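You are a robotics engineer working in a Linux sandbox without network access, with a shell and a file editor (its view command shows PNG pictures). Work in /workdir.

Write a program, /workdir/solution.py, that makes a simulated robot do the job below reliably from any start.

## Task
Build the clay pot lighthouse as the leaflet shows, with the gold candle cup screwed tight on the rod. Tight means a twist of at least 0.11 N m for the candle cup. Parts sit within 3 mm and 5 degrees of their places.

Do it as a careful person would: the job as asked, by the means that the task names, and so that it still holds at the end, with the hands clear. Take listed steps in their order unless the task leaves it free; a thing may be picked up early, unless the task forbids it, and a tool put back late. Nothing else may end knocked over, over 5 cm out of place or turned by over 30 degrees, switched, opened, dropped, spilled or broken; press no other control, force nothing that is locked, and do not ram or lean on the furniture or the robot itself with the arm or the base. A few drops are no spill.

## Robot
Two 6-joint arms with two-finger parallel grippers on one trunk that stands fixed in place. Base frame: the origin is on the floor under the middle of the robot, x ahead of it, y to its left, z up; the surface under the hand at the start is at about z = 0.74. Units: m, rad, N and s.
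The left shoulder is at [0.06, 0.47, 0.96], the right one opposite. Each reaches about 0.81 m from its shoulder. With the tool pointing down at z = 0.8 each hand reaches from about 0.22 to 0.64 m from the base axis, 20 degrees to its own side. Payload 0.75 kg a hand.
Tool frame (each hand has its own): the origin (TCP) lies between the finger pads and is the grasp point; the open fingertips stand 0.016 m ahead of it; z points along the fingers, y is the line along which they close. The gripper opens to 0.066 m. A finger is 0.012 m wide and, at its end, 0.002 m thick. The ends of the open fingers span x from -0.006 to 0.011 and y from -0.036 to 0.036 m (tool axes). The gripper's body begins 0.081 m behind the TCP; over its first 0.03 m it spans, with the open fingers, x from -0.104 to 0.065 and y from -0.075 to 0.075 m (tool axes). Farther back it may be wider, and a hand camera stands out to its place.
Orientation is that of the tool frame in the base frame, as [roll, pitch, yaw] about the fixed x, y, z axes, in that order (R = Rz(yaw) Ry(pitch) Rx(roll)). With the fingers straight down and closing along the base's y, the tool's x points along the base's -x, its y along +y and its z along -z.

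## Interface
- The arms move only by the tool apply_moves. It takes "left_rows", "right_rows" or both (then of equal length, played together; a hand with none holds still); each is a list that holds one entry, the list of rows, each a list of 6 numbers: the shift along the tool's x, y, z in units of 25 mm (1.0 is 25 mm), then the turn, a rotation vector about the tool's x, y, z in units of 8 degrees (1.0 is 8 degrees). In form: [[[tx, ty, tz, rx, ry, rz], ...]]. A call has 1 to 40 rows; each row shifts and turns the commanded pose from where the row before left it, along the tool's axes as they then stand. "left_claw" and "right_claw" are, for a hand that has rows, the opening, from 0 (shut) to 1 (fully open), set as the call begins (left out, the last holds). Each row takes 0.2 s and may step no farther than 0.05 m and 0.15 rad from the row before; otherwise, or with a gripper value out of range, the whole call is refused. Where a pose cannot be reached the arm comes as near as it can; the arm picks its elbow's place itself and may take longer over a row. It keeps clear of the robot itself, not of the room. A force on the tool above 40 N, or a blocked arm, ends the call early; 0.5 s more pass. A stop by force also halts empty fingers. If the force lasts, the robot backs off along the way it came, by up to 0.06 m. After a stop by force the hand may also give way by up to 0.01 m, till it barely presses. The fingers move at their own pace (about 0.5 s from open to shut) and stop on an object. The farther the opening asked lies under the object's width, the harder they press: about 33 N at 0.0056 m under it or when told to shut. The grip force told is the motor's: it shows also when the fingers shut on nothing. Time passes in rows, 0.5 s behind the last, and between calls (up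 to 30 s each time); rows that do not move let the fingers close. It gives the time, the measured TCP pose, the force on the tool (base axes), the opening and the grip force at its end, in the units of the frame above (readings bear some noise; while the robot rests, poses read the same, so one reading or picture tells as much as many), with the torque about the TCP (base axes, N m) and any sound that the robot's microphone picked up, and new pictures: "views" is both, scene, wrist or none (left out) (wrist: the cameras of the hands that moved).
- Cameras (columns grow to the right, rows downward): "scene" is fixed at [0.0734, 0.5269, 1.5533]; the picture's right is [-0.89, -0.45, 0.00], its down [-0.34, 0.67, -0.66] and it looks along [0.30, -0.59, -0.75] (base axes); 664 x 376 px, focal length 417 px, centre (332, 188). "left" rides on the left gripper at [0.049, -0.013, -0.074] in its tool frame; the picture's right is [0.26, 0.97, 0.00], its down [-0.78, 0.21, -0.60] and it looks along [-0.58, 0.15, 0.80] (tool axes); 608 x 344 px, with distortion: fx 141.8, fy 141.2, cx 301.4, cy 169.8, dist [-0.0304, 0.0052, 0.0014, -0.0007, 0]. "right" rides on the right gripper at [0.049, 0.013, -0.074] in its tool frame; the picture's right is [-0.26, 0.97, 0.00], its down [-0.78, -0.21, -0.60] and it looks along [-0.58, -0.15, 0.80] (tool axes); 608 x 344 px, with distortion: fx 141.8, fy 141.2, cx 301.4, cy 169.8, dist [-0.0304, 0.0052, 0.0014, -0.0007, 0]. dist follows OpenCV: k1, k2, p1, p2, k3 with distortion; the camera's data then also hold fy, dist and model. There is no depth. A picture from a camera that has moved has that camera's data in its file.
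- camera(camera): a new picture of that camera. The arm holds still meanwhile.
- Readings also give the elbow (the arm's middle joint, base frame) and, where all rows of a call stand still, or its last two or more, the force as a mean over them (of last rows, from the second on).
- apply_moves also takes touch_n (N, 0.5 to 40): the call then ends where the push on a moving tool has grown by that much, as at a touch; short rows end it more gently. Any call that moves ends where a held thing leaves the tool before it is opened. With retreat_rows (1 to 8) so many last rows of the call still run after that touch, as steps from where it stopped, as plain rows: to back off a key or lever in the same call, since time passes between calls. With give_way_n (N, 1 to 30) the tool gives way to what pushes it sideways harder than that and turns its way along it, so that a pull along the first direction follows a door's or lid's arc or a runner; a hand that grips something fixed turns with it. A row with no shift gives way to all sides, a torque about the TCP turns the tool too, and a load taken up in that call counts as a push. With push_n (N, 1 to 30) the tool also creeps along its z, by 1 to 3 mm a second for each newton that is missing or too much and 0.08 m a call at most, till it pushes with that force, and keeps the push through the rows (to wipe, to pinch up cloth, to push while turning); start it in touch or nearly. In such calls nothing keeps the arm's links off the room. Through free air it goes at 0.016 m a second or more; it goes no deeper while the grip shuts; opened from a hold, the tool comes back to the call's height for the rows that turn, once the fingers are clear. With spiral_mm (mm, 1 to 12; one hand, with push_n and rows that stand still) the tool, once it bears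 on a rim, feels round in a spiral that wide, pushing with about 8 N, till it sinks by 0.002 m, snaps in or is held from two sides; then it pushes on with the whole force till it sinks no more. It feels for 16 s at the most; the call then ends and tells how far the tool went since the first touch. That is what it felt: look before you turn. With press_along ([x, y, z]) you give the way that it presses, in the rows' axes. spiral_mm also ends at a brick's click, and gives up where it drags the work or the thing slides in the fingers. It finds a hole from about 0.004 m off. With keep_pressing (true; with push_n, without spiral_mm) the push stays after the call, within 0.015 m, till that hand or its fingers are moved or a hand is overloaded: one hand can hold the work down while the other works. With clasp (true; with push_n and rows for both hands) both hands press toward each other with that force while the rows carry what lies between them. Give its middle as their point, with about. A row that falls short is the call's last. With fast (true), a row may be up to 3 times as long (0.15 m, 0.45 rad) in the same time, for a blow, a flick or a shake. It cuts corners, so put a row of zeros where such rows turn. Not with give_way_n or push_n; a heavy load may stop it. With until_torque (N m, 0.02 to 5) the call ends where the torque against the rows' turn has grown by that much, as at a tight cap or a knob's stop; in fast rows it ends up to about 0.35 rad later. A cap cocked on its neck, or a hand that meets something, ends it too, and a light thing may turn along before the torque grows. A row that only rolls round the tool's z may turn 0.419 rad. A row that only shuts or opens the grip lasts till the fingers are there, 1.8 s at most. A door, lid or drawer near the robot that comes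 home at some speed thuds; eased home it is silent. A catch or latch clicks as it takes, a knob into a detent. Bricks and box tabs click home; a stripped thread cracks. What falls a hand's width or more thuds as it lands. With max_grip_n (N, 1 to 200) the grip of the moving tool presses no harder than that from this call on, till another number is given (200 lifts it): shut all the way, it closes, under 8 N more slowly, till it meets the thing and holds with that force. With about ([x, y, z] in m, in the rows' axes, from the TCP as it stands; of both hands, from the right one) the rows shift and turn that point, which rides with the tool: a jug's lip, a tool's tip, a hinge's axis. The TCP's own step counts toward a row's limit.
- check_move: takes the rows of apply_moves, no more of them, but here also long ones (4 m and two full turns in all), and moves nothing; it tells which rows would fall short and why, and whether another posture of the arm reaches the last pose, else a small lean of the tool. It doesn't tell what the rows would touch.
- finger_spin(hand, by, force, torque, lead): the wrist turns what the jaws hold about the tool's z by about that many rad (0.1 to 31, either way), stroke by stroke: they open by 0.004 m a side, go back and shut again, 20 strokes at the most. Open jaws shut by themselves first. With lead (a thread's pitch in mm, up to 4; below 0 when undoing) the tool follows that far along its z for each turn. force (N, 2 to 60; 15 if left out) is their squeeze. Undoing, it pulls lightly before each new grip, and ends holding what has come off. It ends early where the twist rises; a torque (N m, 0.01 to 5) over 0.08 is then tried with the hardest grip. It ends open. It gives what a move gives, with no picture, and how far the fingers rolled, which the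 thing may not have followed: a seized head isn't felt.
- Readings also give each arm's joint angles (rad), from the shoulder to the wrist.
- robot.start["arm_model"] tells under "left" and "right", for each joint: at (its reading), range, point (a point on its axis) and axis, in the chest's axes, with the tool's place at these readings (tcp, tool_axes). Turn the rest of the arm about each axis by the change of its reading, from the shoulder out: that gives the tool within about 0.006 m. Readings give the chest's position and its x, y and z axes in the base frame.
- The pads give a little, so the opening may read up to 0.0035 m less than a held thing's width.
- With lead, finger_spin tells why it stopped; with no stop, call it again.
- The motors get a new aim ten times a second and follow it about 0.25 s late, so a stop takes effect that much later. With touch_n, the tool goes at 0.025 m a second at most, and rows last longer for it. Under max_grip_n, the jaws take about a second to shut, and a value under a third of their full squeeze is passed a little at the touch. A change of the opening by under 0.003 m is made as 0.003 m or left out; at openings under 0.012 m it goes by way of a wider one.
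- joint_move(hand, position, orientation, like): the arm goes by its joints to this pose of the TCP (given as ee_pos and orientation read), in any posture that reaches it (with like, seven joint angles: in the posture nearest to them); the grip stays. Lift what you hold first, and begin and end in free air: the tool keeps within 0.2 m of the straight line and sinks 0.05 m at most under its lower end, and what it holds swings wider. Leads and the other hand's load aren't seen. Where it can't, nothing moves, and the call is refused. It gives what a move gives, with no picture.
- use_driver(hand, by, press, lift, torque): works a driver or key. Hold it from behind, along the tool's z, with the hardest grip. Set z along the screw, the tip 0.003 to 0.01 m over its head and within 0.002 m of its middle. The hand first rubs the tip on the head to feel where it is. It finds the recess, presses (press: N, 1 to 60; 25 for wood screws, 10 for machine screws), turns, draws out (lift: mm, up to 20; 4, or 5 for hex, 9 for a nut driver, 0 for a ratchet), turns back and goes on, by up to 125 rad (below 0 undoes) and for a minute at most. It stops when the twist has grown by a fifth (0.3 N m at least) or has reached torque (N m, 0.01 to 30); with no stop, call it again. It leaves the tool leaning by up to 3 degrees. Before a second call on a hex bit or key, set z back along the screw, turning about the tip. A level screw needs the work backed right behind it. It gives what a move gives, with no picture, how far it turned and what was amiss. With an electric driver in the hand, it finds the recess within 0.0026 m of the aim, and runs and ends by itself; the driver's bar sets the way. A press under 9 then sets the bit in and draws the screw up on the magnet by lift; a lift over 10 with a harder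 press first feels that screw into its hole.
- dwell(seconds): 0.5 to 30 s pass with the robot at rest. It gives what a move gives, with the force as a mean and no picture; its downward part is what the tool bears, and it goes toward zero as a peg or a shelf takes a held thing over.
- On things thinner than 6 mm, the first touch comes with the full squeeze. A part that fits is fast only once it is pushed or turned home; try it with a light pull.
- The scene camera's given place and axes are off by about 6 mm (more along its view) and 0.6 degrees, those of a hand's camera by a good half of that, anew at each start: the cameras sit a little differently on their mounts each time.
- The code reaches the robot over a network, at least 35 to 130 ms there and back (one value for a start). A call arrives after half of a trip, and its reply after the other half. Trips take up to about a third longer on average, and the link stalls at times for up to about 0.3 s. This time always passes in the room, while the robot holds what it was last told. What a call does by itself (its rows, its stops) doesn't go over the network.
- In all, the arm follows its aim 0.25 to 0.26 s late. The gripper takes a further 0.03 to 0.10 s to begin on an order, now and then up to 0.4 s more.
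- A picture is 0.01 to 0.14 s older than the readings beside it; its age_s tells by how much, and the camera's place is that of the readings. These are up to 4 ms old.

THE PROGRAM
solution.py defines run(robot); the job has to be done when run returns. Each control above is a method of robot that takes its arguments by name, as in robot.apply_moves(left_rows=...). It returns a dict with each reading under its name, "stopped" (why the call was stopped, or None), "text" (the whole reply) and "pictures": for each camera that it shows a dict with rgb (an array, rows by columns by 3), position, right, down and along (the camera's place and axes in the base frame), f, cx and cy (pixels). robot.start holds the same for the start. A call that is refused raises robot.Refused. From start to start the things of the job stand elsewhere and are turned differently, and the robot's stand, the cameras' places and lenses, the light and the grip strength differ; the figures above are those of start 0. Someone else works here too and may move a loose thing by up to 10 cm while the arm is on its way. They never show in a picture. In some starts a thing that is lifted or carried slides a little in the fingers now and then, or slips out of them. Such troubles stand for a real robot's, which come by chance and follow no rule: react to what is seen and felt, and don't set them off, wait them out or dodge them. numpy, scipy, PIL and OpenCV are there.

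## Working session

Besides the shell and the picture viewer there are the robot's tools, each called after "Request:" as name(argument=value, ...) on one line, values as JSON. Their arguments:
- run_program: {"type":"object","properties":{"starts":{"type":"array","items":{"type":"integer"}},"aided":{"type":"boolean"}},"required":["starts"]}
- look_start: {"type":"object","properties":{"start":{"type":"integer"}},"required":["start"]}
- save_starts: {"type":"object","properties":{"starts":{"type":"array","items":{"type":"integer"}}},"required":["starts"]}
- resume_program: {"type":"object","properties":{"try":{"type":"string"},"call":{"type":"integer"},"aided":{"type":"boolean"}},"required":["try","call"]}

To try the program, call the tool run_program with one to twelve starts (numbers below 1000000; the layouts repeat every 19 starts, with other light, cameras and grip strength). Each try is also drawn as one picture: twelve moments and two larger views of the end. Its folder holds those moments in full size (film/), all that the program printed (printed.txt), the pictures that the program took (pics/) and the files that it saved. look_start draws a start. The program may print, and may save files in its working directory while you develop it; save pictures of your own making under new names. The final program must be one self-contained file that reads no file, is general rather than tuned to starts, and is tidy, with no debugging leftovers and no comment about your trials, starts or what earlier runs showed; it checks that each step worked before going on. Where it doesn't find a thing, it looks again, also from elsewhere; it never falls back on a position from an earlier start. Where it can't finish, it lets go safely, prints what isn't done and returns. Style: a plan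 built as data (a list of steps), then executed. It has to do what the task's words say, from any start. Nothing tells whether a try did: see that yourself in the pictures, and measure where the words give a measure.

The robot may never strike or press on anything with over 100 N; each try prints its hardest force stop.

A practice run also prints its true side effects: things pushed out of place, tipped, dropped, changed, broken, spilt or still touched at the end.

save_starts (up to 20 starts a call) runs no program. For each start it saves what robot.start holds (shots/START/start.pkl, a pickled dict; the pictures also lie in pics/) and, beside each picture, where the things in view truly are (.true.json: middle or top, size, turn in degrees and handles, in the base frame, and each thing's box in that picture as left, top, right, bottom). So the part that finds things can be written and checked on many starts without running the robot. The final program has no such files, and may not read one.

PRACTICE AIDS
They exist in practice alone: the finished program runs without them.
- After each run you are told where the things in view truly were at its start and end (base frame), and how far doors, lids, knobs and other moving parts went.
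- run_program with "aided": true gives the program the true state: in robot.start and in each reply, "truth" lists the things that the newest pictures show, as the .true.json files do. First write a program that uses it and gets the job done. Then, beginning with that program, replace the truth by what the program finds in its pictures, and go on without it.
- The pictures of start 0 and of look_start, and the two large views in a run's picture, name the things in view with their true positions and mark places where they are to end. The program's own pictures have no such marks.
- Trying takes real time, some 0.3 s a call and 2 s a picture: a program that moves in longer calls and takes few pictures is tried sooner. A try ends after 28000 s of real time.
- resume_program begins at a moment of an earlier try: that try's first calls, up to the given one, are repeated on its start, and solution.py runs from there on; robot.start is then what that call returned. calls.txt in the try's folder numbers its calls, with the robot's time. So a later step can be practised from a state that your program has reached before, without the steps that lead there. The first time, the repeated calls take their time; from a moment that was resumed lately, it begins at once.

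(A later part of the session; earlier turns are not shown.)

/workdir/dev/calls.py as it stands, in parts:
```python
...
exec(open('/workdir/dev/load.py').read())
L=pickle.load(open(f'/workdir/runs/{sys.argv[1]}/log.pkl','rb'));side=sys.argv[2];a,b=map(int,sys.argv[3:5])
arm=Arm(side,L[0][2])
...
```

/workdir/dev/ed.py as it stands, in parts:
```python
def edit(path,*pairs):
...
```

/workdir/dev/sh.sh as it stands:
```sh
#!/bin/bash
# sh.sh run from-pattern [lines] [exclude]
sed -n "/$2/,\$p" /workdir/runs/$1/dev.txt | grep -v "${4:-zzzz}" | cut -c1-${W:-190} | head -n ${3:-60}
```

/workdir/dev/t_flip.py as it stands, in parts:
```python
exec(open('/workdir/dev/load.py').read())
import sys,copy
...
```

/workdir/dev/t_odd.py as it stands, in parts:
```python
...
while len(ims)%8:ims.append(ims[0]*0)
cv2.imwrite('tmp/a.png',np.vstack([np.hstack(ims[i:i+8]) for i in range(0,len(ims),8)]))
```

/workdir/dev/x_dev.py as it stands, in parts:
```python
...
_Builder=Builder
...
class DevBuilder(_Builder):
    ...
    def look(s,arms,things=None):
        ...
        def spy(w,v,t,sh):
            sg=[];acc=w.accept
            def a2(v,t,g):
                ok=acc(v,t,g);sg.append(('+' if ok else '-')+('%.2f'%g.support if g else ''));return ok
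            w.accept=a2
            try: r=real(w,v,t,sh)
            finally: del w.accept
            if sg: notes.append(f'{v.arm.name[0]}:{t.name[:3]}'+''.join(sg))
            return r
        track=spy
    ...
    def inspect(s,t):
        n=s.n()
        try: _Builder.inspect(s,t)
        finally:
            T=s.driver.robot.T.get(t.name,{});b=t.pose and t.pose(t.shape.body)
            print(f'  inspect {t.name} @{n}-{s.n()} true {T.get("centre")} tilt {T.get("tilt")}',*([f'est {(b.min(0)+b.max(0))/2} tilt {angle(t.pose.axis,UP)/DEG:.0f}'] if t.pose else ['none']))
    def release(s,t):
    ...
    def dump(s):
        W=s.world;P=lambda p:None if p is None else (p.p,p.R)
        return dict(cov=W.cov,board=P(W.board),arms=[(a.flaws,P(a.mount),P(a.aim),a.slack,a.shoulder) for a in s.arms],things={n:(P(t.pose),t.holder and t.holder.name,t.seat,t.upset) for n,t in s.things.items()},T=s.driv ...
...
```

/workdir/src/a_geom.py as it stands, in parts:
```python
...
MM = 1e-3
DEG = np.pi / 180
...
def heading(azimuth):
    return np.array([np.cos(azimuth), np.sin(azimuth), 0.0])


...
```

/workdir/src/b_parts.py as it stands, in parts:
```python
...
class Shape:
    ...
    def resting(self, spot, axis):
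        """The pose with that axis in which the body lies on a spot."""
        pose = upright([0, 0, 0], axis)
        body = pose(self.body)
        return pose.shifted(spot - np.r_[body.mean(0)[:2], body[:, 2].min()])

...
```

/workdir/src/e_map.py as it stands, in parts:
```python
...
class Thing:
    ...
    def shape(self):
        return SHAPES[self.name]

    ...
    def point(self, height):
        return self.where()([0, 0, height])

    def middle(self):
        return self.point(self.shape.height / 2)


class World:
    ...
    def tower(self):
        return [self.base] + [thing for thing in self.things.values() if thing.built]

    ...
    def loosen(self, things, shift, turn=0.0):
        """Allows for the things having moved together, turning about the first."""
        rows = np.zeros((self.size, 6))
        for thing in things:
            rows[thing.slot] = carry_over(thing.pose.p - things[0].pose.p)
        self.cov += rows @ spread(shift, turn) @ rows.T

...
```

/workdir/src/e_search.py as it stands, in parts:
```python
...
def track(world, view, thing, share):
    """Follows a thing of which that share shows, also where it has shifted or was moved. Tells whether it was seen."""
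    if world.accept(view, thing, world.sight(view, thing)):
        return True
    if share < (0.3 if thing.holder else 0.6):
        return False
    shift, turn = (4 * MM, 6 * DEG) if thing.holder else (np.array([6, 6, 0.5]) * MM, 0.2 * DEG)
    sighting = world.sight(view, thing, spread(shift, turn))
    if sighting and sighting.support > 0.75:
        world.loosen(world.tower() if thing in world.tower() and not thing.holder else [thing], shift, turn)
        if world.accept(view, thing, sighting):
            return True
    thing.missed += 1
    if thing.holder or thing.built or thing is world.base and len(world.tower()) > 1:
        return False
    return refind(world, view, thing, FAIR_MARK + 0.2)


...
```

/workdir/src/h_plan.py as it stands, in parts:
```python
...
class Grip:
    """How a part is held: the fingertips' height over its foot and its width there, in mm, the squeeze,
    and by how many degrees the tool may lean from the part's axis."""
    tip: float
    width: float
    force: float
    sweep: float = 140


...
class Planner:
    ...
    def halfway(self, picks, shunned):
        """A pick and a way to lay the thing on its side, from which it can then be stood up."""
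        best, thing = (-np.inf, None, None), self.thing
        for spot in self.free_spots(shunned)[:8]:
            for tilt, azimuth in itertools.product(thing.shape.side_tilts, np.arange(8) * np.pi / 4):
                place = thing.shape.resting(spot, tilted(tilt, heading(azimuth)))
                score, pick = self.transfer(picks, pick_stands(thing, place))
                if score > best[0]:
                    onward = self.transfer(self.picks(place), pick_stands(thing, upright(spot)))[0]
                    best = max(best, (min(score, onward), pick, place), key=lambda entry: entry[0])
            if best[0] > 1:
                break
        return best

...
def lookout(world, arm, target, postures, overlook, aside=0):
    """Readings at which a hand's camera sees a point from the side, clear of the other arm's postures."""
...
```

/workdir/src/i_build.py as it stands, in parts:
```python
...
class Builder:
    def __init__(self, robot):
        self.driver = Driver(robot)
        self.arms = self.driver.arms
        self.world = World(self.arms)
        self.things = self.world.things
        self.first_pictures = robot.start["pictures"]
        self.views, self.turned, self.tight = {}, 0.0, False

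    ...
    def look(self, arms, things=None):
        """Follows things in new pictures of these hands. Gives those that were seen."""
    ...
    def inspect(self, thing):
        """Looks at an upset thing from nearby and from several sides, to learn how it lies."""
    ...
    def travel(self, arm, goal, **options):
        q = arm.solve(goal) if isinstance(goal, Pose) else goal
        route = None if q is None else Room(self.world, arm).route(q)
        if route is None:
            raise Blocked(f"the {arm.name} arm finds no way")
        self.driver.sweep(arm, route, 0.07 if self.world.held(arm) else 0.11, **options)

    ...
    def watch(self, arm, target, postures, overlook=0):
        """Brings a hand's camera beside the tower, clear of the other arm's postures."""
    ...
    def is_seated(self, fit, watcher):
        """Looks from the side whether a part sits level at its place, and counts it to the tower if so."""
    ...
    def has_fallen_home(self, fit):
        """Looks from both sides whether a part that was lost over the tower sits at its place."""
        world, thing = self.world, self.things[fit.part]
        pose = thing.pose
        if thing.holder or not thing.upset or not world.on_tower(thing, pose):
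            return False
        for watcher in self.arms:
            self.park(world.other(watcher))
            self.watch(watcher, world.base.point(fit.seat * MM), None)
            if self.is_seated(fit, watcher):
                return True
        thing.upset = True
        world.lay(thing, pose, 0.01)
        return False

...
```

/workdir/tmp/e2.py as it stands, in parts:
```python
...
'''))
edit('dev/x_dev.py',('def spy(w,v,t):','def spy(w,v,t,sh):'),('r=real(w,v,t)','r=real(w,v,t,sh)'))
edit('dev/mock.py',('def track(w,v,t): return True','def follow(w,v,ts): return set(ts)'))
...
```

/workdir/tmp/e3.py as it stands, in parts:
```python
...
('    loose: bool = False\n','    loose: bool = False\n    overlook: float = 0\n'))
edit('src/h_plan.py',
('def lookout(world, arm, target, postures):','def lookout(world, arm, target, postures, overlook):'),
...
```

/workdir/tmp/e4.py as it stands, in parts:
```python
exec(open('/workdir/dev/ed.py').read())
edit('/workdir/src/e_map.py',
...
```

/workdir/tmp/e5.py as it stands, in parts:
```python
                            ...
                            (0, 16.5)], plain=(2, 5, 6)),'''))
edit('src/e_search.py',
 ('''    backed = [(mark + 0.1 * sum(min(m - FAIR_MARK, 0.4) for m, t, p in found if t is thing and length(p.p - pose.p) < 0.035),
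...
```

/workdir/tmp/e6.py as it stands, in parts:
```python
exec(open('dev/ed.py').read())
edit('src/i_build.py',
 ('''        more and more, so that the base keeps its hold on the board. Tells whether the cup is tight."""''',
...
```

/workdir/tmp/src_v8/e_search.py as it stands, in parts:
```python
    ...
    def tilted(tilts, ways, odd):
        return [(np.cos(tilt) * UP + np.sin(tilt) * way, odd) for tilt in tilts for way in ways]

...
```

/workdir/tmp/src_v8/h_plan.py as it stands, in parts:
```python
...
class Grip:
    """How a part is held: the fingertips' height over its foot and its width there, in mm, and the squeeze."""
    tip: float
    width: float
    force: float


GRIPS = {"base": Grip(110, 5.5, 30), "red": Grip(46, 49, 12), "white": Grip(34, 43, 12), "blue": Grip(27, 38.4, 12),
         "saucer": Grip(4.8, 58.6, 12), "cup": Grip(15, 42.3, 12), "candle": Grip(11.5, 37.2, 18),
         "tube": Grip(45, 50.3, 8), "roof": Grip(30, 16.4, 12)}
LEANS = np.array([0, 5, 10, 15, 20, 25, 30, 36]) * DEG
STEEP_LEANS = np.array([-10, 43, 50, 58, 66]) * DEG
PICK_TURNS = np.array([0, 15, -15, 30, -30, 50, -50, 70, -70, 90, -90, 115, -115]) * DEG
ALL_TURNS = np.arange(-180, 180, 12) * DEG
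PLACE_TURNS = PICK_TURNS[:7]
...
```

Request:
run_program(starts=[57,60,62,64,67,69], aided=true)

```text
start 57: the program ran to its end; ended at 314 s after 209 calls; force stops 0; side effects: none; picture: runs/034_start57/film.png
truly, at the start (base frame, m): lighthouse base middle [0.48, -0.008, 0.83], turned -90.0 degrees; large red pot middle [0.46, 0.223, 0.777], turned -122.0 degrees; medium white pot middle [0.347, -0.324, 0.764], turned -108.0 degrees; small blue pot middle [0.595, 0.239, 0.769], turned -84.0 degrees; gallery saucer middle [0.563, -0.274, 0.754], turned 21.0 degrees; battery candle middle [0.361, -0.005, 0.765], turned 52.0 degrees; lantern tube middle [0.361, 0.087, 0.779], turned 3.0 degrees; lighthouse roof middle [0.443, -0.208, 0.77], turned 10.0 degrees; candle cup middle [0.441, 0.329, 0.751], turned -174.0 degrees; lighthouse project board middle [0.56, -0.008, 0.744], turned -90.0 degrees; lighthouse leaflet middle [0.734, -0.008, 0.882], turned -90.0 degrees
truly, at the end (base frame, m): lighthouse base middle [0.422, -0.089, 0.83], turned -77.0 degrees; large red pot middle [0.417, -0.054, 0.797], turned 142.0 degrees; medium white pot middle [0.347, -0.324, 0.764], turned -108.0 degrees; small blue pot middle [0.595, 0.239, 0.769], turned -84.0 degrees; gallery saucer middle [0.563, -0.274, 0.754], turned 21.0 degrees; battery candle middle [0.361, -0.005, 0.765], turned 52.0 degrees; lantern tube middle [0.361, 0.087, 0.779], turned 3.0 degrees; lighthouse roof middle [0.443, -0.208, 0.77], turned 10.0 degrees; candle cup middle [0.441, 0.329, 0.751], turned -174.0 degrees; teal t-shirt middle [0.528, -0.538, 0.772], its own corners (two of the hem, then the upper outer ends) [[0.503, -0.566, 0.741], [0.514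, -0.507, 0.741], [0.498, -0.448, 0.741], [0.573, -0.583, 0.741]], the middle of its top edge [0.543, -0.515, 0.801], 19% lying open
!! drop red from [ 0.419 -0.061  0.944] at 21/28 base [ 0.408 -0.096] -> [0.41, -0.063, 0.797] tilt 0
!! put on the red pot: the base is not in sight @95
!! put on the red pot: the fingers missed the red @177
!! put on the red pot: the fingers missed the red @202
Not done: put on the red pot; put on the white pot; put on the blue pot; put on the saucer; start the cup on the rod; screw the cup tight; put the candle in the cup; put the tube over the candle; put the roof on the tube; draw the hands back

start 60: the program ran to its end; ended at 387 s after 232 calls; force stops 0; side effects: none; picture: runs/034_start60/film.png
truly, at the start (base frame, m): lighthouse base middle [0.406, 0.086, 0.83], turned 62.0 degrees; large red pot middle [0.552, 0.217, 0.777], turned -101.0 degrees; medium white pot middle [0.485, -0.146, 0.773], turned 141.0 degrees; small blue pot middle [0.411, 0.227, 0.769], turned -82.0 degrees; gallery saucer middle [0.553, -0.246, 0.755], turned 7.0 degrees; battery candle middle [0.344, -0.291, 0.761], turned -112.0 degrees; lantern tube middle [0.57, 0.13, 0.779], turned 167.0 degrees; lighthouse roof middle [0.422, -0.05, 0.77], turned 109.0 degrees; candle cup middle [0.403, 0.294, 0.751], turned 85.0 degrees; lighthouse project board middle [0.538, -0.014, 0.744], turned -89.0 degrees; lighthouse leaflet middle [0.712, -0.012, 0.882], turned -89.0 degrees
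truly, at the end (base frame, m): lighthouse base middle [0.408, 0.087, 0.83], turned 62.0 degrees; large red pot middle [0.409, 0.088, 0.797], turned -140.0 degrees; medium white pot middle [0.408, 0.088, 0.841], turned -145.0 degrees; small blue pot middle [0.407, 0.088, 0.877], turned -96.0 degrees; gallery saucer middle [0.553, -0.246, 0.755], turned 7.0 degrees; battery candle middle [0.344, -0.291, 0.761], turned -112.0 degrees; lantern tube middle [0.57, 0.13, 0.779], turned 167.0 degrees; lighthouse roof middle [0.422, -0.05, 0.77], turned 109.0 degrees; candle cup middle [0.403, 0.294, 0.751], turned 85.0 degrees; lighthouse project board middle [0.538, -0.014, 0.744], turned -89.0 degrees; teal t-shirt middle [0.478, -0.538, 0.772], its own corners (two of the hem, then the upper outer ends) [[0.453, -0.566, 0.741], [0.464, -0.507, 0.741], [0.448, -0.448, 0.741], [0.523, -0.583, 0.741]], the middle of its top edge [0.493, -0.515, 0.801], 19% lying open; lighthouse leaflet middle [0.712, -0.012, 0.882], turned -89.0 degrees
!! drop red from [0.407 0.089 0.932] at 11/11 base [0.409 0.087] -> [0.415, 0.082, 0.806] tilt 20
!! drop white from [ 0.479 -0.134  0.821] at 1/23 base [0.41  0.087] -> [0.475, -0.135, 0.773] tilt 0
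!! drop blue from [0.41  0.09  0.937] at 13/13 base [0.41  0.088] -> [0.407, 0.088, 0.877] tilt 0
The lighthouse is built.

start 62: the program ran to its end; ended at 1499 s after 728 calls; force stops 0; side effects: tower medium was dropped, not set down; tower small was dropped, not set down; tower large was dropped, not set down; picture: runs/034_start62/film.png
truly, at the start (base frame, m): lighthouse base middle [0.385, -0.057, 0.83], turned -87.0 degrees; large red pot middle [0.285, 0.317, 0.768], turned -167.0 degrees; medium white pot middle [0.375, -0.177, 0.773], turned 115.0 degrees; small blue pot middle [0.481, 0.321, 0.76], turned 173.0 degrees; gallery saucer middle [0.473, -0.307, 0.755], turned 9.0 degrees; battery candle middle [0.272, -0.228, 0.765], turned -103.0 degrees; lantern tube middle [0.46, 0.174, 0.779], turned 62.0 degrees; lighthouse roof middle [0.487, -0.181, 0.77], turned -111.0 degrees; candle cup middle [0.325, 0.125, 0.76], turned -50.0 degrees; lighthouse project board middle [0.465, -0.052, 0.744], turned -87.0 degrees; lighthouse leaflet middle [0.638, -0.042, 0.882], turned -87.0 degrees; teal t-shirt middle [0.428, -0.539, 0.772], its own corners (two of the hem, then the upper outer ends) [[0.403, -0.566, 0.741], [0.413, -0.507, 0.741], [0.398, -0.448, 0.741], [0.472, -0.583, 0.741]], the middle of its top edge [0.443, -0.515, 0.801], 19% lying open
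truly, at the end (base frame, m): lighthouse base middle [0.386, -0.057, 0.83], turned -87.0 degrees; large red pot middle [0.386, -0.057, 0.797], turned -76.0 degrees; medium white pot middle [0.384, -0.056, 0.841], turned 54.0 degrees; small blue pot middle [0.385, -0.057, 0.877], turned -139.0 degrees; gallery saucer middle [0.473, -0.307, 0.755], turned 9.0 degrees; battery candle middle [0.272, -0.228, 0.765], turned -103.0 degrees; lantern tube middle [0.46, 0.168, 0.779], turned 70.0 degrees; lighthouse roof middle [0.487, -0.181, 0.77], turned -111.0 degrees; candle cup middle [0.325, 0.125, 0.76], turned -50.0 degrees; lighthouse project board middle [0.465, -0.052, 0.744], turned -87.0 degrees; lighthouse leaflet middle [0.638, -0.042, 0.882], turned -87.0 degrees; teal t-shirt middle [0.428, -0.539, 0.772], its own corners (two of the hem, then the upper outer ends) [[0.403, -0.566, 0.741], [0.413, -0.507, 0.741], [0.398, -0.448, 0.741], [0.472, -0.583, 0.741]], the middle of its top edge [0.443, -0.515, 0.801], 19% lying open
truly, parts that move: door lever turns from 0 (shut) to 40 (open) degrees: -0 at the start, -0 to -0 on the way, -0 at the end
!! drop red from [0.365 0.026 0.938] at 24/33 base [ 0.386 -0.057] -> [0.37, 0.023, 0.787] tilt 21
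!! drop white from [ 0.356 -0.113  0.94 ] at 7/14 base [ 0.386 -0.058] -> [0.293, -0.331, 0.772] tilt 17
!! drop blue from [0.486 0.195 0.913] at 12/24 base [ 0.387 -0.059] -> [0.675, 0.245, 0.761] tilt 110
!! put on the blue pot: the blue could not be taken up @483
!! put on the blue pot: the blue does not lie where it was set down @601
The lighthouse is built.

start 64: the program ran to its end; ended at 701 s after 433 calls; force stops 0; side effects: none; picture: runs/034_start64/film.png
truly, at the start (base frame, m): lighthouse base middle [0.41, 0.045, 0.83], turned 152.0 degrees; large red pot middle [0.435, 0.299, 0.777], turned -23.0 degrees; medium white pot middle [0.368, -0.276, 0.764], turned 101.0 degrees; small blue pot middle [0.317, 0.387, 0.76], turned 135.0 degrees; gallery saucer middle [0.462, -0.223, 0.754], turned -171.0 degrees; battery candle middle [0.349, 0.163, 0.765], turned -2.0 degrees; lantern tube middle [0.289, 0.062, 0.779], turned -176.0 degrees; lighthouse roof middle [0.387, -0.087, 0.77], turned -78.0 degrees; candle cup middle [0.28, -0.067, 0.76], turned -10.0 degrees; lighthouse project board middle [0.46, 0.042, 0.744], turned -90.0 degrees; lighthouse leaflet middle [0.634, 0.042, 0.882], turned -90.0 degrees
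truly, at the end (base frame, m): lighthouse base middle [0.394, 0.065, 0.83], turned 152.0 degrees; large red pot middle [0.395, 0.064, 0.797], turned -149.0 degrees; medium white pot middle [0.394, 0.066, 0.841], turned 50.0 degrees; small blue pot middle [0.394, 0.066, 0.877], turned -130.0 degrees; gallery saucer middle [0.462, -0.224, 0.754], turned -171.0 degrees; battery candle middle [0.295, 0.256, 0.765], turned 84.0 degrees; lantern tube middle [0.289, 0.062, 0.779], turned -176.0 degrees; lighthouse roof middle [0.385, -0.12, 0.77], turned -88.0 degrees; candle cup middle [0.28, -0.067, 0.76], turned -10.0 degrees; lighthouse project board middle [0.46, 0.042, 0.744], turned -90.0 degrees; lighthouse leaflet middle [0.634, 0.042, 0.882], turned -90.0 degrees
!! drop red from [0.432 0.296 0.817] at 1/29 base [0.398 0.062] -> [0.438, 0.367, 0.768] tilt 103
!! drop white from [ 0.389 -0.047  0.923] at 20/32 base [0.398 0.061] -> [0.388, -0.058, 0.773] tilt 0
!! drop blue from [0.376 0.14  0.946] at 23/31 base [0.398 0.062] -> [0.393, 0.222, 0.77] tilt 110
The lighthouse is built.

start 67: the program ran to its end; ended at 808 s after 478 calls; force stops 0; side effects: tower small was dropped, not set down; tower large was dropped, not set down; tower medium was dropped, not set down; picture: runs/034_start67/film.png
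truly, at the start (base frame, m): lighthouse base middle [0.478, -0.094, 0.83], turned 81.0 degrees; large red pot middle [0.343, 0.103, 0.777], turned -90.0 degrees; medium white pot middle [0.323, -0.209, 0.773], turned -175.0 degrees; small blue pot middle [0.494, 0.041, 0.769], turned -35.0 degrees; gallery saucer middle [0.436, -0.476, 0.746], turned -125.0 degrees; battery candle middle [0.319, -0.058, 0.765], turned -83.0 degrees; lantern tube middle [0.435, 0.128, 0.779], turned 169.0 degrees; lighthouse roof middle [0.497, -0.277, 0.77], turned 92.0 degrees; candle cup middle [0.361, -0.128, 0.76], turned 44.0 degrees; lighthouse project board middle [0.514, -0.101, 0.744], turned -86.0 degrees; lighthouse leaflet middle [0.688, -0.089, 0.882], turned -86.0 degrees; teal t-shirt middle [0.478, -0.689, 0.772], its own corners (two of the hem, then the upper outer ends) [[0.453, -0.716, 0.741], [0.463, -0.657, 0.741], [0.448, -0.598, 0.741], [0.522, -0.733, 0.741]], the middle of its top edge [0.493, -0.665, 0.801], 19% lying open
truly, at the end (base frame, m): lighthouse base middle [0.466, -0.134, 0.83], turned 81.0 degrees; large red pot middle [0.466, -0.135, 0.797], turned -22.0 degrees; medium white pot middle [0.466, -0.135, 0.841], turned 169.0 degrees; small blue pot middle [0.467, -0.134, 0.877], turned 34.0 degrees; gallery saucer middle [0.436, -0.476, 0.746], turned -125.0 degrees; battery candle middle [0.319, -0.058, 0.765], turned -83.0 degrees; lantern tube middle [0.435, 0.129, 0.779], turned 169.0 degrees; lighthouse roof middle [0.497, -0.277, 0.77], turned 92.0 degrees; candle cup middle [0.361, -0.128, 0.76], turned 44.0 degrees; lighthouse project board middle [0.514, -0.101, 0.744], turned -86.0 degrees; lighthouse leaflet middle [0.688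, -0.089, 0.882], turned -86.0 degrees
truly, parts that move: door lever turns from 0 (shut) to 40 (open) degrees: -0 at the start, -0 to -0 on the way, -0 at the end
!! drop red from [ 0.455 -0.061  0.922] at 9/16 base [ 0.474 -0.132] -> [0.255, 0.232, 0.768] tilt 103
!! put on the red pot: the red is not where it was @102
!! drop white from [ 0.45  -0.152  0.949] at 15/18 base [ 0.473 -0.132] -> [0.323, -0.236, 0.773] tilt 0
!! drop blue from [ 0.483 -0.111  0.957] at 12/16 base [ 0.471 -0.133] -> [0.646, 0.188, 0.761] tilt 110
The lighthouse is built.

start 69: the program ran to its end; ended at 672 s after 399 calls; force stops 0; side effects: none; picture: runs/034_start69/film.png
truly, at the start (base frame, m): lighthouse base middle [0.451, -0.085, 0.83], turned -95.0 degrees; large red pot middle [0.566, 0.15, 0.775], turned 102.0 degrees; medium white pot middle [0.371, -0.258, 0.773], turned -88.0 degrees; small blue pot middle [0.355, 0.232, 0.76], turned -141.0 degrees; gallery saucer middle [0.529, -0.379, 0.755], turned 29.0 degrees; battery candle middle [0.364, -0.367, 0.765], turned -165.0 degrees; lantern tube middle [0.47, 0.214, 0.77], turned 46.0 degrees; lighthouse roof middle [0.538, -0.282, 0.77], turned 23.0 degrees; candle cup middle [0.337, 0.096, 0.76], turned 21.0 degrees; lighthouse project board middle [0.527, -0.123, 0.744], turned -88.0 degrees; lighthouse leaflet middle [0.701, -0.118, 0.882], turned -88.0 degrees
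truly, at the end (base frame, m): lighthouse base middle [0.45, -0.087, 0.83], turned -95.0 degrees; large red pot middle [0.449, -0.087, 0.797], turned -16.0 degrees; medium white pot middle [0.45, -0.087, 0.841], turned 57.0 degrees; small blue pot middle [0.451, -0.087, 0.877], turned -176.0 degrees; gallery saucer middle [0.529, -0.38, 0.755], turned 29.0 degrees; battery candle middle [0.364, -0.367, 0.765], turned -165.0 degrees; lantern tube middle [0.286, -0.026, 0.779], turned 32.0 degrees; lighthouse roof middle [0.538, -0.282, 0.77], turned 23.0 degrees; candle cup middle [0.336, 0.098, 0.76], turned 22.0 degrees; lighthouse project board middle [0.527, -0.123, 0.744], turned -88.0 degrees; lighthouse leaflet middle [0.701, -0.118, 0.882], turned -88.0 degrees
!! drop red from [ 0.449 -0.087  0.947] at 22/24 base [ 0.449 -0.086] -> [0.461, -0.091, 0.808] tilt 25
!! drop white from [ 0.439 -0.099  0.945] at 19/21 base [ 0.45  -0.087] -> [0.451, -0.087, 0.887] tilt 39
!! drop blue from [ 0.434 -0.066  0.953] at 30/34 base [ 0.45  -0.088] -> [0.475, 0.166, 0.761] tilt 110
The lighthouse is built.
```

```bash
cd /workdir && dev/sh.sh 034_start57 'drop red' 70 'vs base\|trim'
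```

```text
!! drop red from [ 0.419 -0.061  0.944] at 21/28 base [ 0.408 -0.096] -> [0.41, -0.063, 0.797] tilt 0
!! put on the red pot: the held thing left the tool @80
Could not put on the red pot: the held thing left the tool
== 2 put on the red pot @85 t=124.8
   look 88 watch l:bas+0.78 l:sau+0.79 l:roo+0.63 l:tub+0.97 l:can+0.96
   look 89 is_seated r:red-0.30+0.99 r:bas-0.53
   look 90 is_seated l:red+0.97 l:bas-0.47
  seated False red [0.7 7.5 0.0] tilt 0.2 upset False [3.0 36.0 -33.0] 0
   look 95 watch r:red+0.90 r:bas-0.59 r:roo+0.83 r:sau+0.63 r:can+0.94
!! put on the red pot: the base is not in sight @95
Could not put on the red pot: the base is not in sight
== 0 find the parts @101 t=150.8
  truth  | err bas51 red1 whi4 blu2 sau5 cup2 can1 tub1 roo3
== 2 put on the red pot @161 t=235.1
  pick red right lean 10 lam 10 tool 10 tilt 0 q [ 0.818  0.858  0.995  0.115  1.383 -2.166] score 1.62 @161
   look 166 approach r:bas-0.20 r:can+0.86 r:red+1.00 r:tub+1.00
   look 172 pick r:bas-0.25 r:can+0.87 r:red-1.00 r:cup+0.82
   look 174 pick r:red+0.99
!! put on the red pot: the fingers missed the red @177
Could not put on the red pot: the fingers missed the red
== 2 put on the red pot @182 t=273.5
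  pick red right lean 10 lam 10 tool 10 tilt 0 q [ 0.811  0.881  0.951  0.125  1.417 -2.175] score 1.59 @182
   look 185 approach r:bas-0.25 r:can+0.86 r:red-0.31 r:tub+1.00
   look 191 pick r:bas-0.21 r:red+0.99 r:can+0.93 r:cup+0.84
   look 201 pick r:red+0.98
!! put on the red pot: the fingers missed the red @202
Could not put on the red pot: the fingers missed the red
Not done: put on the red pot; put on the white pot; put on the blue pot; put on the saucer; start the cup on the rod; screw the cup tight; put the candle in the cup; put the tube over the ca
```

```bash
cd /workdir && for s in 60 62 64 67 69; do echo "## $s"; W=175 dev/sh.sh 034_start$s 'drop red' 2000 'vs base\|trim\|look\|dip\|truth\|Could not\|==' ; done
```

```text
## 60
!! drop red from [0.407 0.089 0.932] at 11/11 base [0.409 0.087] -> [0.415, 0.082, 0.806] tilt 20
!! put on the red pot: the held thing left the tool @41
  seated False red [-0.3 0.4 0.0] tilt 0.0 upset True [9.0 -4.0 -24.0] 20
  seated False red [0.2 -0.1 -0.0] tilt 0.0 upset True [9.0 -4.0 -24.0] 20
  inspect red @58-74 true [0.415, 0.082, 0.806] tilt 20 est [0.422 0.08  0.805] tilt 19
  pick red right lean 30 lam 30 tool 33 tilt 19 q [ 1.059  0.854  1.079 -0.285  0.703  0.017] score 1.65 @74
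   release red foot 21.5 true [0.769, 0.826] @118
  seated True red [0.8 -0.4 0.9] tilt 0.2 upset False [1.0 0.0 -33.0] 0
  pick white right lean 30 lam 30 tool 30 tilt 0 q [ 0.801  0.678  1.557 -0.641  0.753  1.597] score 1.62 @123
!! drop white from [ 0.479 -0.134  0.821] at 1/23 base [0.41  0.087] -> [0.475, -0.135, 0.773] tilt 0
!! put on the white pot: the held thing left the tool @144
  inspect white @149-162 true [0.475, -0.135, 0.773] tilt 0 est [ 0.477 -0.134  0.773] tilt 0
  pick white right lean 30 lam 30 tool 30 tilt 0 q [ 0.831  0.673  1.565 -0.639  0.749  1.599] score 1.62 @162
   release white foot 69.3 true [0.817, 0.867] @199
  seated True white [0.9 0.7 0.8] tilt 0.0 upset False [1.0 1.0 11.0] 0
  pick blue left lean 5 lam 5 tool 5 tilt 0 q [ 0.61   0.495  1.83  -0.024  0.742  0.063] score 1.91 @204
!! drop blue from [0.41  0.09  0.937] at 13/13 base [0.41  0.088] -> [0.407, 0.088, 0.877] tilt 0
!! put on the blue pot: the held thing left the tool @222
  seated True blue [-0.1 0.4 0.8] tilt 0.2 upset False [-1.0 1.0 47.0] 0
The lighthouse is built.
## 62
!! drop red from [0.365 0.026 0.938] at 24/33 base [ 0.386 -0.057] -> [0.37, 0.023, 0.787] tilt 21
!! put on the red pot: the held thing left the tool @40
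  seated False red [-0.3 0.7 0.0] tilt 0.1 upset True [-15.0 80.0 -43.0] 21
  seated False red [-0.9 -0.5 0.0] tilt 0.0 upset True [-15.0 80.0 -43.0] 21
  inspect red @57-73 true [0.37, 0.023, 0.787] tilt 21 est [0.373 0.017 0.785] tilt 20
  pick red right lean 30 lam 30 tool 14 tilt 20 q [ 1.074  0.83   1.115 -0.183  0.974 -0.161] score 1.73 @73
   release red foot 20.6 true [0.769, 0.825] @117
  seated True red [1.3 1.0 0.6] tilt 0.3 upset False [1.0 1.0 -33.0] 0
  pick white right lean 5 lam 5 tool 5 tilt 0 q [ 0.776  0.492  1.81  -0.074  0.76   0.041] score 1.89 @122
   # 141 apply_moves {'heard': 'thud'}
!! drop white from [ 0.356 -0.113  0.94 ] at 7/14 base [ 0.386 -0.058] -> [0.293, -0.331, 0.772] tilt 17
!! put on the white pot: the held thing left the tool @143
  seated False white [0.2 0.0 -0.0] tilt 0.1 upset True [-93.0 -274.0 -58.0] 17
  seated False white [-0.2 -0.2 0.0] tilt 0.1 upset True [-93.0 -274.0 -58.0] 17
  inspect white @162-178 true [0.293, -0.331, 0.772] tilt 17 est [ 0.293 -0.327  0.773] tilt 13
  pick white right lean 15 lam 15 tool 27 tilt 13 q [ 0.207  0.215  2.423  0.693  0.716 -2.557] score 1.66 @178
   release white foot 68.2 true [0.817, 0.865] @217
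  seated True white [0.5 -0.4 0.4] tilt 0.2 upset False [0.0 0.0 11.0] 0
  pick blue left lean 20 lam 20 tool 20 tilt 0 q [ 0.186  0.58   1.762  0.474  0.804 -1.731] score 1.72 @222
!! drop blue from [0.486 0.195 0.913] at 12/24 base [ 0.387 -0.059] -> [0.675, 0.245, 0.761] tilt 110
!! put on the blue pot: the held thing left the tool @241
  inspect blue @246-254 true [0.675, 0.245, 0.761] tilt 110 est [0.679 0.242 0.767] tilt 110
  pick blue left lean 80 lam -80 tool 30 tilt 110 q [ 0.381  0.978  1.075 -0.156  0.581  0.431] score 0.75 @254
  set_down blue [0.44  0.053 0.774] tilt 88 @267
   release blue foot 24.3 true [0.744, 0.804] @273
  inspect blue @277-291 true [0.42, 0.077, 0.77] tilt 110 est [0.425 0.072 0.775] tilt 111
  pick blue left lean 96 lam -96 tool 18 tilt 111 q [ 0.902  0.71   1.518 -0.304  0.694  0.271] score 1.38 @291
  set_down blue [0.265 0.024 0.774] tilt 88 @304
   release blue foot 22.7 true [0.74, 0.809] @310
  inspect blue @314-322 true [0.281, 0.051, 0.77] tilt 110 est [0.28  0.047 0.776] tilt 108
  pick blue left lean 96 lam -96 tool 14 tilt 108 q [ 0.98   0.742  1.441  0.238  1.084 -1.664] score 1.29 @322
  set_down blue [0.265 0.024 0.774] tilt 88 @338
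   release blue foot 23.7 true [0.743, 0.805] @344
  inspect blue @348-356 true [0.286, 0.044, 0.77] tilt 109 est [0.285 0.039 0.776] tilt 108
  pick blue left lean 56 lam 56 tool 52 tilt 108 q [0.723 0.864 1.501 0.968 1.206 0.873] score 0.79 @356
  inspect blue @361-372 true [0.286, 0.044, 0.77] tilt 109 est [0.284 0.04  0.776] tilt 109
  pick blue left lean 96 lam -96 tool 13 tilt 109 q [ 0.981  0.684  1.556  0.275  0.888 -1.577] score 1.28 @372
  set_down blue [0.265 0.024 0.774] tilt 88 @391
   release blue foot 24.0 true [0.743, 0.806] @397
  inspect blue @401-409 true [0.284, 0.044, 0.77] tilt 110 est [0.281 0.04  0.776] tilt 109
  pick blue left lean 96 lam -96 tool 16 tilt 109 q [ 0.975  0.779  1.375  0.254  1.142 -1.542] score 1.31 @409
  set_down blue [0.265 0.024 0.774] tilt 88 @425
   release blue foot 23.9 true [0.747, 0.802] @432
  inspect blue @436-444 true [0.288, 0.039, 0.77] tilt 110 est [0.286 0.034 0.776] tilt 108
  pick blue left lean 56 lam 56 tool 52 tilt 108 q [0.726 0.812 1.618 1.088 1.077 0.775] score 0.94 @444
  inspect blue @449-460 true [0.288, 0.039, 0.77] tilt 110 est [0.286 0.035 0.775] tilt 109
  pick blue left lean 96 lam -96 tool 15 tilt 109 q [ 0.972  0.75   1.431  0.279  1.037 -1.494] score 1.30 @460
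  set_down blue [0.265 0.024 0.774] tilt 88 @473
   release blue foot 23.2 true [0.742, 0.806] @479
!! put on the blue pot: the blue could not be taken up @483
  inspect blue @488-499 true [0.284, 0.047, 0.77] tilt 110 est [0.28  0.042 0.776] tilt 110
  pick blue left lean 96 lam -96 tool 16 tilt 110 q [ 0.965  0.747  1.438  0.283  1.076 -1.543] score 1.30 @499
  set_down blue [0.265 0.024 0.774] tilt 88 @514
   release blue foot 24.7 true [0.745, 0.804] @522
  inspect blue @526-534 true [0.287, 0.042, 0.77] tilt 110 est [0.285 0.037 0.775] tilt 109
  pick blue left lean 96 lam -96 tool 14 tilt 109 q [ 0.98   0.77   1.386  0.232  1.107 -1.661] score 1.29 @534
  set_down blue [0.265 0.024 0.774] tilt 88 @553
   release blue foot 24.2 true [0.744, 0.804] @559
  inspect blue @563-571 true [0.287, 0.046, 0.77] tilt 110 est [0.284 0.04  0.776] tilt 109
  pick blue left lean 96 lam -96 tool 14 tilt 109 q [ 0.974  0.758  1.412  0.243  1.083 -1.663] score 1.29 @571
  set_down blue [0.265 0.024 0.774] tilt 88 @589
   release blue foot 24.5 true [0.744, 0.804] @597
!! put on the blue pot: the blue does not lie where it was set down @601
  inspect blue @607-618 true [0.289, 0.044, 0.77] tilt 110 est [0.285 0.038 0.776] tilt 109
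  pick blue left lean 96 lam -96 tool 13 tilt 109 q [ 0.973  0.688  1.55   0.281  0.892 -1.588] score 1.28 @618
  set_down blue [0.265 0.024 0.774] tilt 88 @633
   release blue foot 23.8 true [0.742, 0.807] @639
  inspect blue @643-651 true [0.281, 0.052, 0.77] tilt 108 est [0.278 0.047 0.776] tilt 106
  pick blue left lean 56 lam 56 tool 50 tilt 106 q [0.721 0.817 1.585 0.982 1.153 0.834] score 1.12 @651
  set_down blue [0.422 0.072 0.749] tilt 0 @673
   release blue foot 0.5 true [0.749, 0.789] @684
  pick blue left lean 20 lam 20 tool 20 tilt 0 q [ 0.755  0.685  1.517  0.294  0.684 -0.822] score 1.83 @688
   release blue foot 108.2 true [0.857, 0.897] @723
  seated True blue [-0.2 -0.6 0.4] tilt 0.2 upset False [-1.0 0.0 47.0] 0
The lighthouse is built.
## 64
!! drop red from [0.432 0.296 0.817] at 1/29 base [0.398 0.062] -> [0.438, 0.367, 0.768] tilt 103
!! put on the red pot: the held thing left the tool @70
  inspect red @75-83 true [0.438, 0.367, 0.768] tilt 103 est [0.444 0.361 0.772] tilt 103
  pick red left lean 56 lam -56 tool 54 tilt 103 q [-0.204  0.727  1.845  0.95   1.214 -1.967] score 1.20 @83
  set_down red [0.289 0.233 0.749] tilt 0 @109
   release red foot -0.6 true [0.749, 0.805] @119
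  pick red left lean 25 lam 25 tool 25 tilt 0 q [ 0.531  0.316  2.158  0.562  0.88  -2.226] score 1.62 @123
   release red foot 20.7 true [0.769, 0.825] @170
  seated True red [1.5 -0.8 -0.1] tilt 0.3 upset False [1.0 -1.0 -33.0] 0
  pick white right lean 25 lam 25 tool 25 tilt 0 q [ 0.329  0.455  2.008  0.542  0.875 -2.217] score 1.62 @175
   # 200 apply_moves {'heard': 'thud'}
!! drop white from [ 0.389 -0.047  0.923] at 20/32 base [0.398 0.061] -> [0.388, -0.058, 0.773] tilt 0
!! put on the white pot: the held thing left the tool @202
  inspect white @227-243 true [0.388, -0.058, 0.773] tilt 0 est [ 0.393 -0.058  0.772] tilt 123
  pick white right lean 136 lam -136 tool 20 tilt 123 q [ 1.014  0.803  1.355 -0.429  0.89  -2.728] score 0.58 @243
  inspect white @246-263 true [0.388, -0.058, 0.773] tilt 0 est [ 0.381 -0.076  0.766] tilt 7
  pick white right lean 25 lam 25 tool 19 tilt 7 q [ 0.809  0.637  1.607  0.317  0.697 -0.849] score 1.78 @263
   release white foot 68.1 true [0.817, 0.865] @300
  seated True white [-0.3 0.2 0.4] tilt 0.1 upset False [0.0 0.0 11.0] 0
  pick blue left lean 15 lam 15 tool 15 tilt 0 q [ 0.473  0.284  2.302 -0.321  0.743  2.446] score 1.72 @305
   # 323 apply_moves {'heard': 'thud'}
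!! drop blue from [0.376 0.14  0.946] at 23/31 base [0.398 0.062] -> [0.393, 0.222, 0.77] tilt 110
!! put on the blue pot: the held thing left the tool @325
  seated False blue [-0.1 0.1 0.0] tilt 0.2 upset True [-1.0 157.0 -60.0] 110
  seated False blue [0.2 0.1 -0.0] tilt 0.2 upset True [-1.0 157.0 -60.0] 110
  inspect blue @342-358 true [0.393, 0.222, 0.77] tilt 110 est [0.392 0.222 0.775] tilt 109
  pick blue left lean 64 lam 64 tool 46 tilt 109 q [ 0.659  1.139  0.843 -0.032  1.967 -0.222] score 0.74 @358
  set_down blue [0.422 0.246 0.749] tilt 0 @375
   release blue foot -0.8 true [0.749, 0.789] @385
  pick blue left lean 5 lam 5 tool 5 tilt 0 q [ 0.553  0.472  1.869 -0.003  0.718  0.024] score 1.91 @389
   release blue foot 107.7 true [0.857, 0.897] @428
  seated True blue [0.2 0.7 -0.4] tilt 0.3 upset False [0.0 1.0 47.0] 0
The lighthouse is built.
## 67
!! drop red from [ 0.455 -0.061  0.922] at 9/16 base [ 0.474 -0.132] -> [0.255, 0.232, 0.768] tilt 103
!! put on the red pot: the held thing left the tool @67
  seated False red [2.1 -2.9 0.0] tilt 0.2 upset True [-213.0 364.0 -62.0] 103
  seated False red [0.1 0.3 -0.0] tilt 0.1 upset True [-213.0 364.0 -62.0] 103
  inspect red @86-102 true [0.255, 0.232, 0.768] tilt 103 none
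!! put on the red pot: the red is not where it was @102
  inspect red @127-137 true [0.255, 0.232, 0.768] tilt 103 est [0.258 0.234 0.773] tilt 102
  pick red left lean 64 lam 64 tool 39 tilt 102 q [ 1.014  0.735  1.646 -0.165  1.449 -0.326] score 1.45 @137
  set_down red [0.28  0.077 0.749] tilt 0 @169
   release red foot -0.9 true [0.749, 0.805] @175
  pick red right lean 25 lam 25 tool 25 tilt 0 q [ 1.172  0.732  1.369  0.162  0.635 -0.412] score 1.79 @179
   release red foot 20.0 true [0.769, 0.825] @221
  seated True red [-0.7 -0.8 0.4] tilt 0.1 upset False [-1.0 -1.0 -33.0] 0
  pick white right lean 5 lam 5 tool 5 tilt 0 q [ 0.807  0.348  2.063 -0.063  0.653  0.059] score 1.86 @226
   # 244 apply_moves {'heard': 'thud'}
!! drop white from [ 0.45  -0.152  0.949] at 15/18 base [ 0.473 -0.132] -> [0.323, -0.236, 0.773] tilt 0
!! put on the white pot: the held thing left the tool @246
  seated False white [-0.2 -0.1 0.0] tilt 0.1 upset True [-144.0 -103.0 -57.0] 0
  seated False white [0.1 -0.2 -0.0] tilt 0.1 upset True [-144.0 -103.0 -57.0] 0
  inspect white @265-281 true [0.323, -0.236, 0.773] tilt 0 est [ 0.327 -0.236  0.774] tilt 0
  pick white right lean 0 lam 0 tool 0 tilt 0 q [ 0.749  0.342  2.07  -0.053  0.736  0.044] score 1.86 @281
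   release white foot 68.4 true [0.817, 0.865] @322
  seated True white [-0.0 -0.6 0.9] tilt 0.2 upset False [0.0 -1.0 11.0] 0
  pick blue right lean 30 lam 30 tool 30 tilt 0 q [ 0.89   1.009  0.921 -0.063  0.689  0.048] score 1.51 @327
   # 344 apply_moves {'heard': 'thud'}
!! drop blue from [ 0.483 -0.111  0.957] at 12/16 base [ 0.471 -0.133] -> [0.646, 0.188, 0.761] tilt 110
!! put on the blue pot: the held thing left the tool @346
  seated False blue [-0.2 0.1 -0.0] tilt 0.1 upset True [180.0 322.0 -69.0] 110
  seated False blue [0.3 0.1 -0.0] tilt 0.1 upset True [180.0 322.0 -69.0] 110
  inspect blue @365-381 true [0.646, 0.188, 0.761] tilt 110 est [0.662 0.193 0.769] tilt 117
  pick blue left lean 128 lam 128 tool 25 tilt 117 q [ 0.423  1.102  0.767 -0.035  0.865  1.447] score 0.85 @381
  inspect blue @386-397 true [0.646, 0.188, 0.761] tilt 110 est [0.651 0.192 0.767] tilt 110
  pick blue left lean 64 lam 64 tool 49 tilt 110 q [ 0.576  0.935  1.336 -1.327  0.404 -0.984] score 0.12 @397
  set_down blue [0.272 0.089 0.749] tilt 0 @420
   release blue foot -0.5 true [0.749, 0.789] @427
  pick blue right lean 20 lam 20 tool 20 tilt 0 q [ 1.173  0.863  1.158  0.202  0.847 -0.688] score 1.74 @431
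   release blue foot 107.8 true [0.857, 0.897] @473
  seated True blue [0.6 0.3 0.3] tilt 0.1 upset False [1.0 0.0 47.0] 0
The lighthouse is built.
## 69
!! drop red from [ 0.449 -0.087  0.947] at 22/24 base [ 0.449 -0.086] -> [0.461, -0.091, 0.808] tilt 25
!! put on the red pot: the held thing left the tool @42
  seated False red [-0.0 -0.1 -0.0] tilt 0.0 upset True [10.0 -6.0 -22.0] 25
  seated False red [0.7 0.4 -0.0] tilt 0.0 upset True [10.0 -6.0 -22.0] 25
  inspect red @59-75 true [0.461, -0.091, 0.808] tilt 25 est [ 0.463 -0.098  0.807] tilt 24
  pick red right lean 25 lam 25 tool 13 tilt 24 q [ 0.78   0.654  1.358 -0.031  0.907 -1.285] score 1.78 @75
   release red foot 19.5 true [0.769, 0.825] @119
  seated True red [-1.0 -0.2 0.5] tilt 0.0 upset False [-1.0 0.0 -33.0] 0
  pick white right lean 5 lam 5 tool 5 tilt 0 q [ 0.607  0.361  2.043 -0.043  0.671 -0.031] score 1.89 @124
!! drop white from [ 0.439 -0.099  0.945] at 19/21 base [ 0.45  -0.087] -> [0.451, -0.087, 0.887] tilt 39
!! put on the white pot: the held thing left the tool @145
  seated False white [0.1 -0.1 -0.0] tilt 0.0 upset True [1.0 0.0 57.0] 39
  seated False white [0.4 -0.0 0.0] tilt 0.1 upset True [1.0 0.0 57.0] 39
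  inspect white @164-180 true [0.451, -0.087, 0.887] tilt 39 est [ 0.455 -0.084  0.884] tilt 39
  pick white right lean 16 lam 16 tool 29 tilt 39 q [ 0.852  0.407  1.613 -0.332  0.686  2.585] score 1.63 @180
   release white foot 68.2 true [0.817, 0.865] @219
  seated True white [-0.5 -0.8 0.3] tilt 0.1 upset False [-1.0 -1.0 11.0] 0
  pick blue left lean 36 lam 36 tool 36 tilt 0 q [ 0.369  0.582  1.891  0.685  1.034 -2.449] score 1.49 @224
!! drop blue from [ 0.434 -0.066  0.953] at 30/34 base [ 0.45  -0.088] -> [0.475, 0.166, 0.761] tilt 110
!! put on the blue pot: the held thing left the tool @246
  seated False blue [-0.1 -0.2 0.0] tilt 0.1 upset True [25.0 253.0 -69.0] 110
  seated False blue [-0.1 -0.1 -0.0] tilt 0.1 upset True [25.0 253.0 -69.0] 110
  inspect blue @263-279 true [0.475, 0.166, 0.761] tilt 110 est [0.476 0.161 0.767] tilt 109
  pick tube left lean 10 lam 10 tool 10 tilt 0 q [ 0.55   0.569  1.655  0.034  0.76  -0.387] score 1.92 @279
  set_down tube [ 0.286 -0.025  0.749] tilt 0 @296
   release tube foot -0.1 true [0.749, 0.81] @306
  inspect blue @310-324 true [0.475, 0.166, 0.761] tilt 110 est [0.477 0.164 0.766] tilt 109
  pick blue left lean 64 lam 64 tool 45 tilt 109 q [ 0.893  0.692  1.85  -1.527  0.625 -0.986] score 0.37 @324
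  set_down blue [0.423 0.081 0.749] tilt 0 @338
   release blue foot -0.3 true [0.749, 0.789] @351
  pick blue right lean 30 lam 30 tool 30 tilt 0 q [ 0.996  0.972  1.006 -0.03   0.66  -0.05 ] score 1.58 @355
   release blue foot 108.0 true [0.857, 0.897] @394
  seated True blue [0.3 -0.1 0.1] tilt 0.3 upset False [1.0 0.0 47.0] 0
The lighthouse is built.
```

```bash
cd /workdir && cat > tmp/e1.py <<'EOF'
exec(open('/workdir/dev/ed.py').read())
edit('src/e_search.py',
('''        world.loosen(world.tower() if thing in world.tower() and not thing.holder else [thing], shift, turn)
''','''        joined = thing is world.base or thing.built and not thing.upset
        world.loosen(world.tower() if joined and not thing.holder else [thing], shift, turn)
'''))
edit('src/i_build.py',
('''            self.watch(watcher, world.base.point(fit.seat * MM), None)
            if self.is_seated(fit, watcher):
                return True
        thing.upset = True
''','''            self.travel(watcher, lookout(world, watcher, world.base.point(fit.seat * MM), None, fit.overlook))
            self.look([watcher], world.tower())
            if self.is_seated(fit, watcher):
                return True
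            thing.upset = True
'''))
edit('src/h_plan.py',
(('''    """How a part is held: the''','''LEANS = '''),
'''    """How a part is held: the fingertips' height over its foot and its width there, in mm, and the squeeze.
    In degrees, how far the tool may lean from its axis, and how far it is tilted to be laid on its side."""
    tip: float
    width: float
    force: float
    sweep: float = 140
    side: float = 90


GRIPS = {"base": Grip(110, 5.5, 30, sweep=40), "red": Grip(46, 49, 12, side=103), "white": Grip(34, 43, 12, side=105),
         "blue": Grip(27, 38.4, 12, side=110), "saucer": Grip(4.8, 58.6, 12), "cup": Grip(15, 42.3, 12),
         "candle": Grip(11.5, 37.2, 18), "tube": Grip(45, 50.3, 8), "roof": Grip(30, 16.4, 12, sweep=84, side=40)}
'''),
('''            for tilt, azimuth in itertools.product(thing.shape.side_tilts, np.arange(8) * np.pi / 4):
                place = thing.shape.resting(spot, tilted(tilt, heading(azimuth)))
''','''            for azimuth in np.arange(12) * np.pi / 6:
                place = thing.shape.resting(spot, tilted(GRIPS[thing.name].side * DEG, heading(azimuth)))
'''),
('''            if best[0] > 1:
''','''            if best[0] > 1.2:
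'''))
edit('dev/x_dev.py',
('''        try: _Builder.inspect(s,t)
''','''        global map_out
        real=map_out
        def spy(W,shots):
            pickle.dump((t.name,s.dump(),[(a.name,p,r) for a,p,r in shots],[(a.q,a.width) for a in s.arms]),open(f'inspect{n}.pkl','wb'));real(W,shots)
        map_out=spy
        try: _Builder.inspect(s,t)
'''),
('''        finally:
            T=s.driver.robot.T.get(t.name,{});b=''','''        finally:
            map_out=real
            T=s.driver.robot.T.get(t.name,{});b='''),
('est {(b.min(0)+b.max(0))/2}','est {t.middle()}'))
EOF
python3 tmp/e1.py && cat > tmp/v.py <<'EOF'
exec(open('/workdir/dev/load.py').read())
import sys
L=pickle.load(open(f'runs/{sys.argv[1]}/log.pkl','rb'));a,b=map(int,sys.argv[2:4]);ims=[]
for n in range(a,b+1):
    for k,p in (L[n][2].get('pictures') or {}).items():
        im=np.array(p['rgb'])[:,:,::-1].astype('u1').copy();cv2.putText(im,f'{n}{k[0]}',(4,18),0,.6,(0,0,255),2);ims.append(im)
while len(ims)%2:ims.append(ims[0]*0)
cv2.imwrite('tmp/a.png',np.vstack([np.hstack(ims[i:i+2]) for i in range(0,len(ims),2)]))
EOF
cp tmp/v.py dev/pics.py; python3 dev/pics.py 034_start64 228 243
```

```text
(no output)
```

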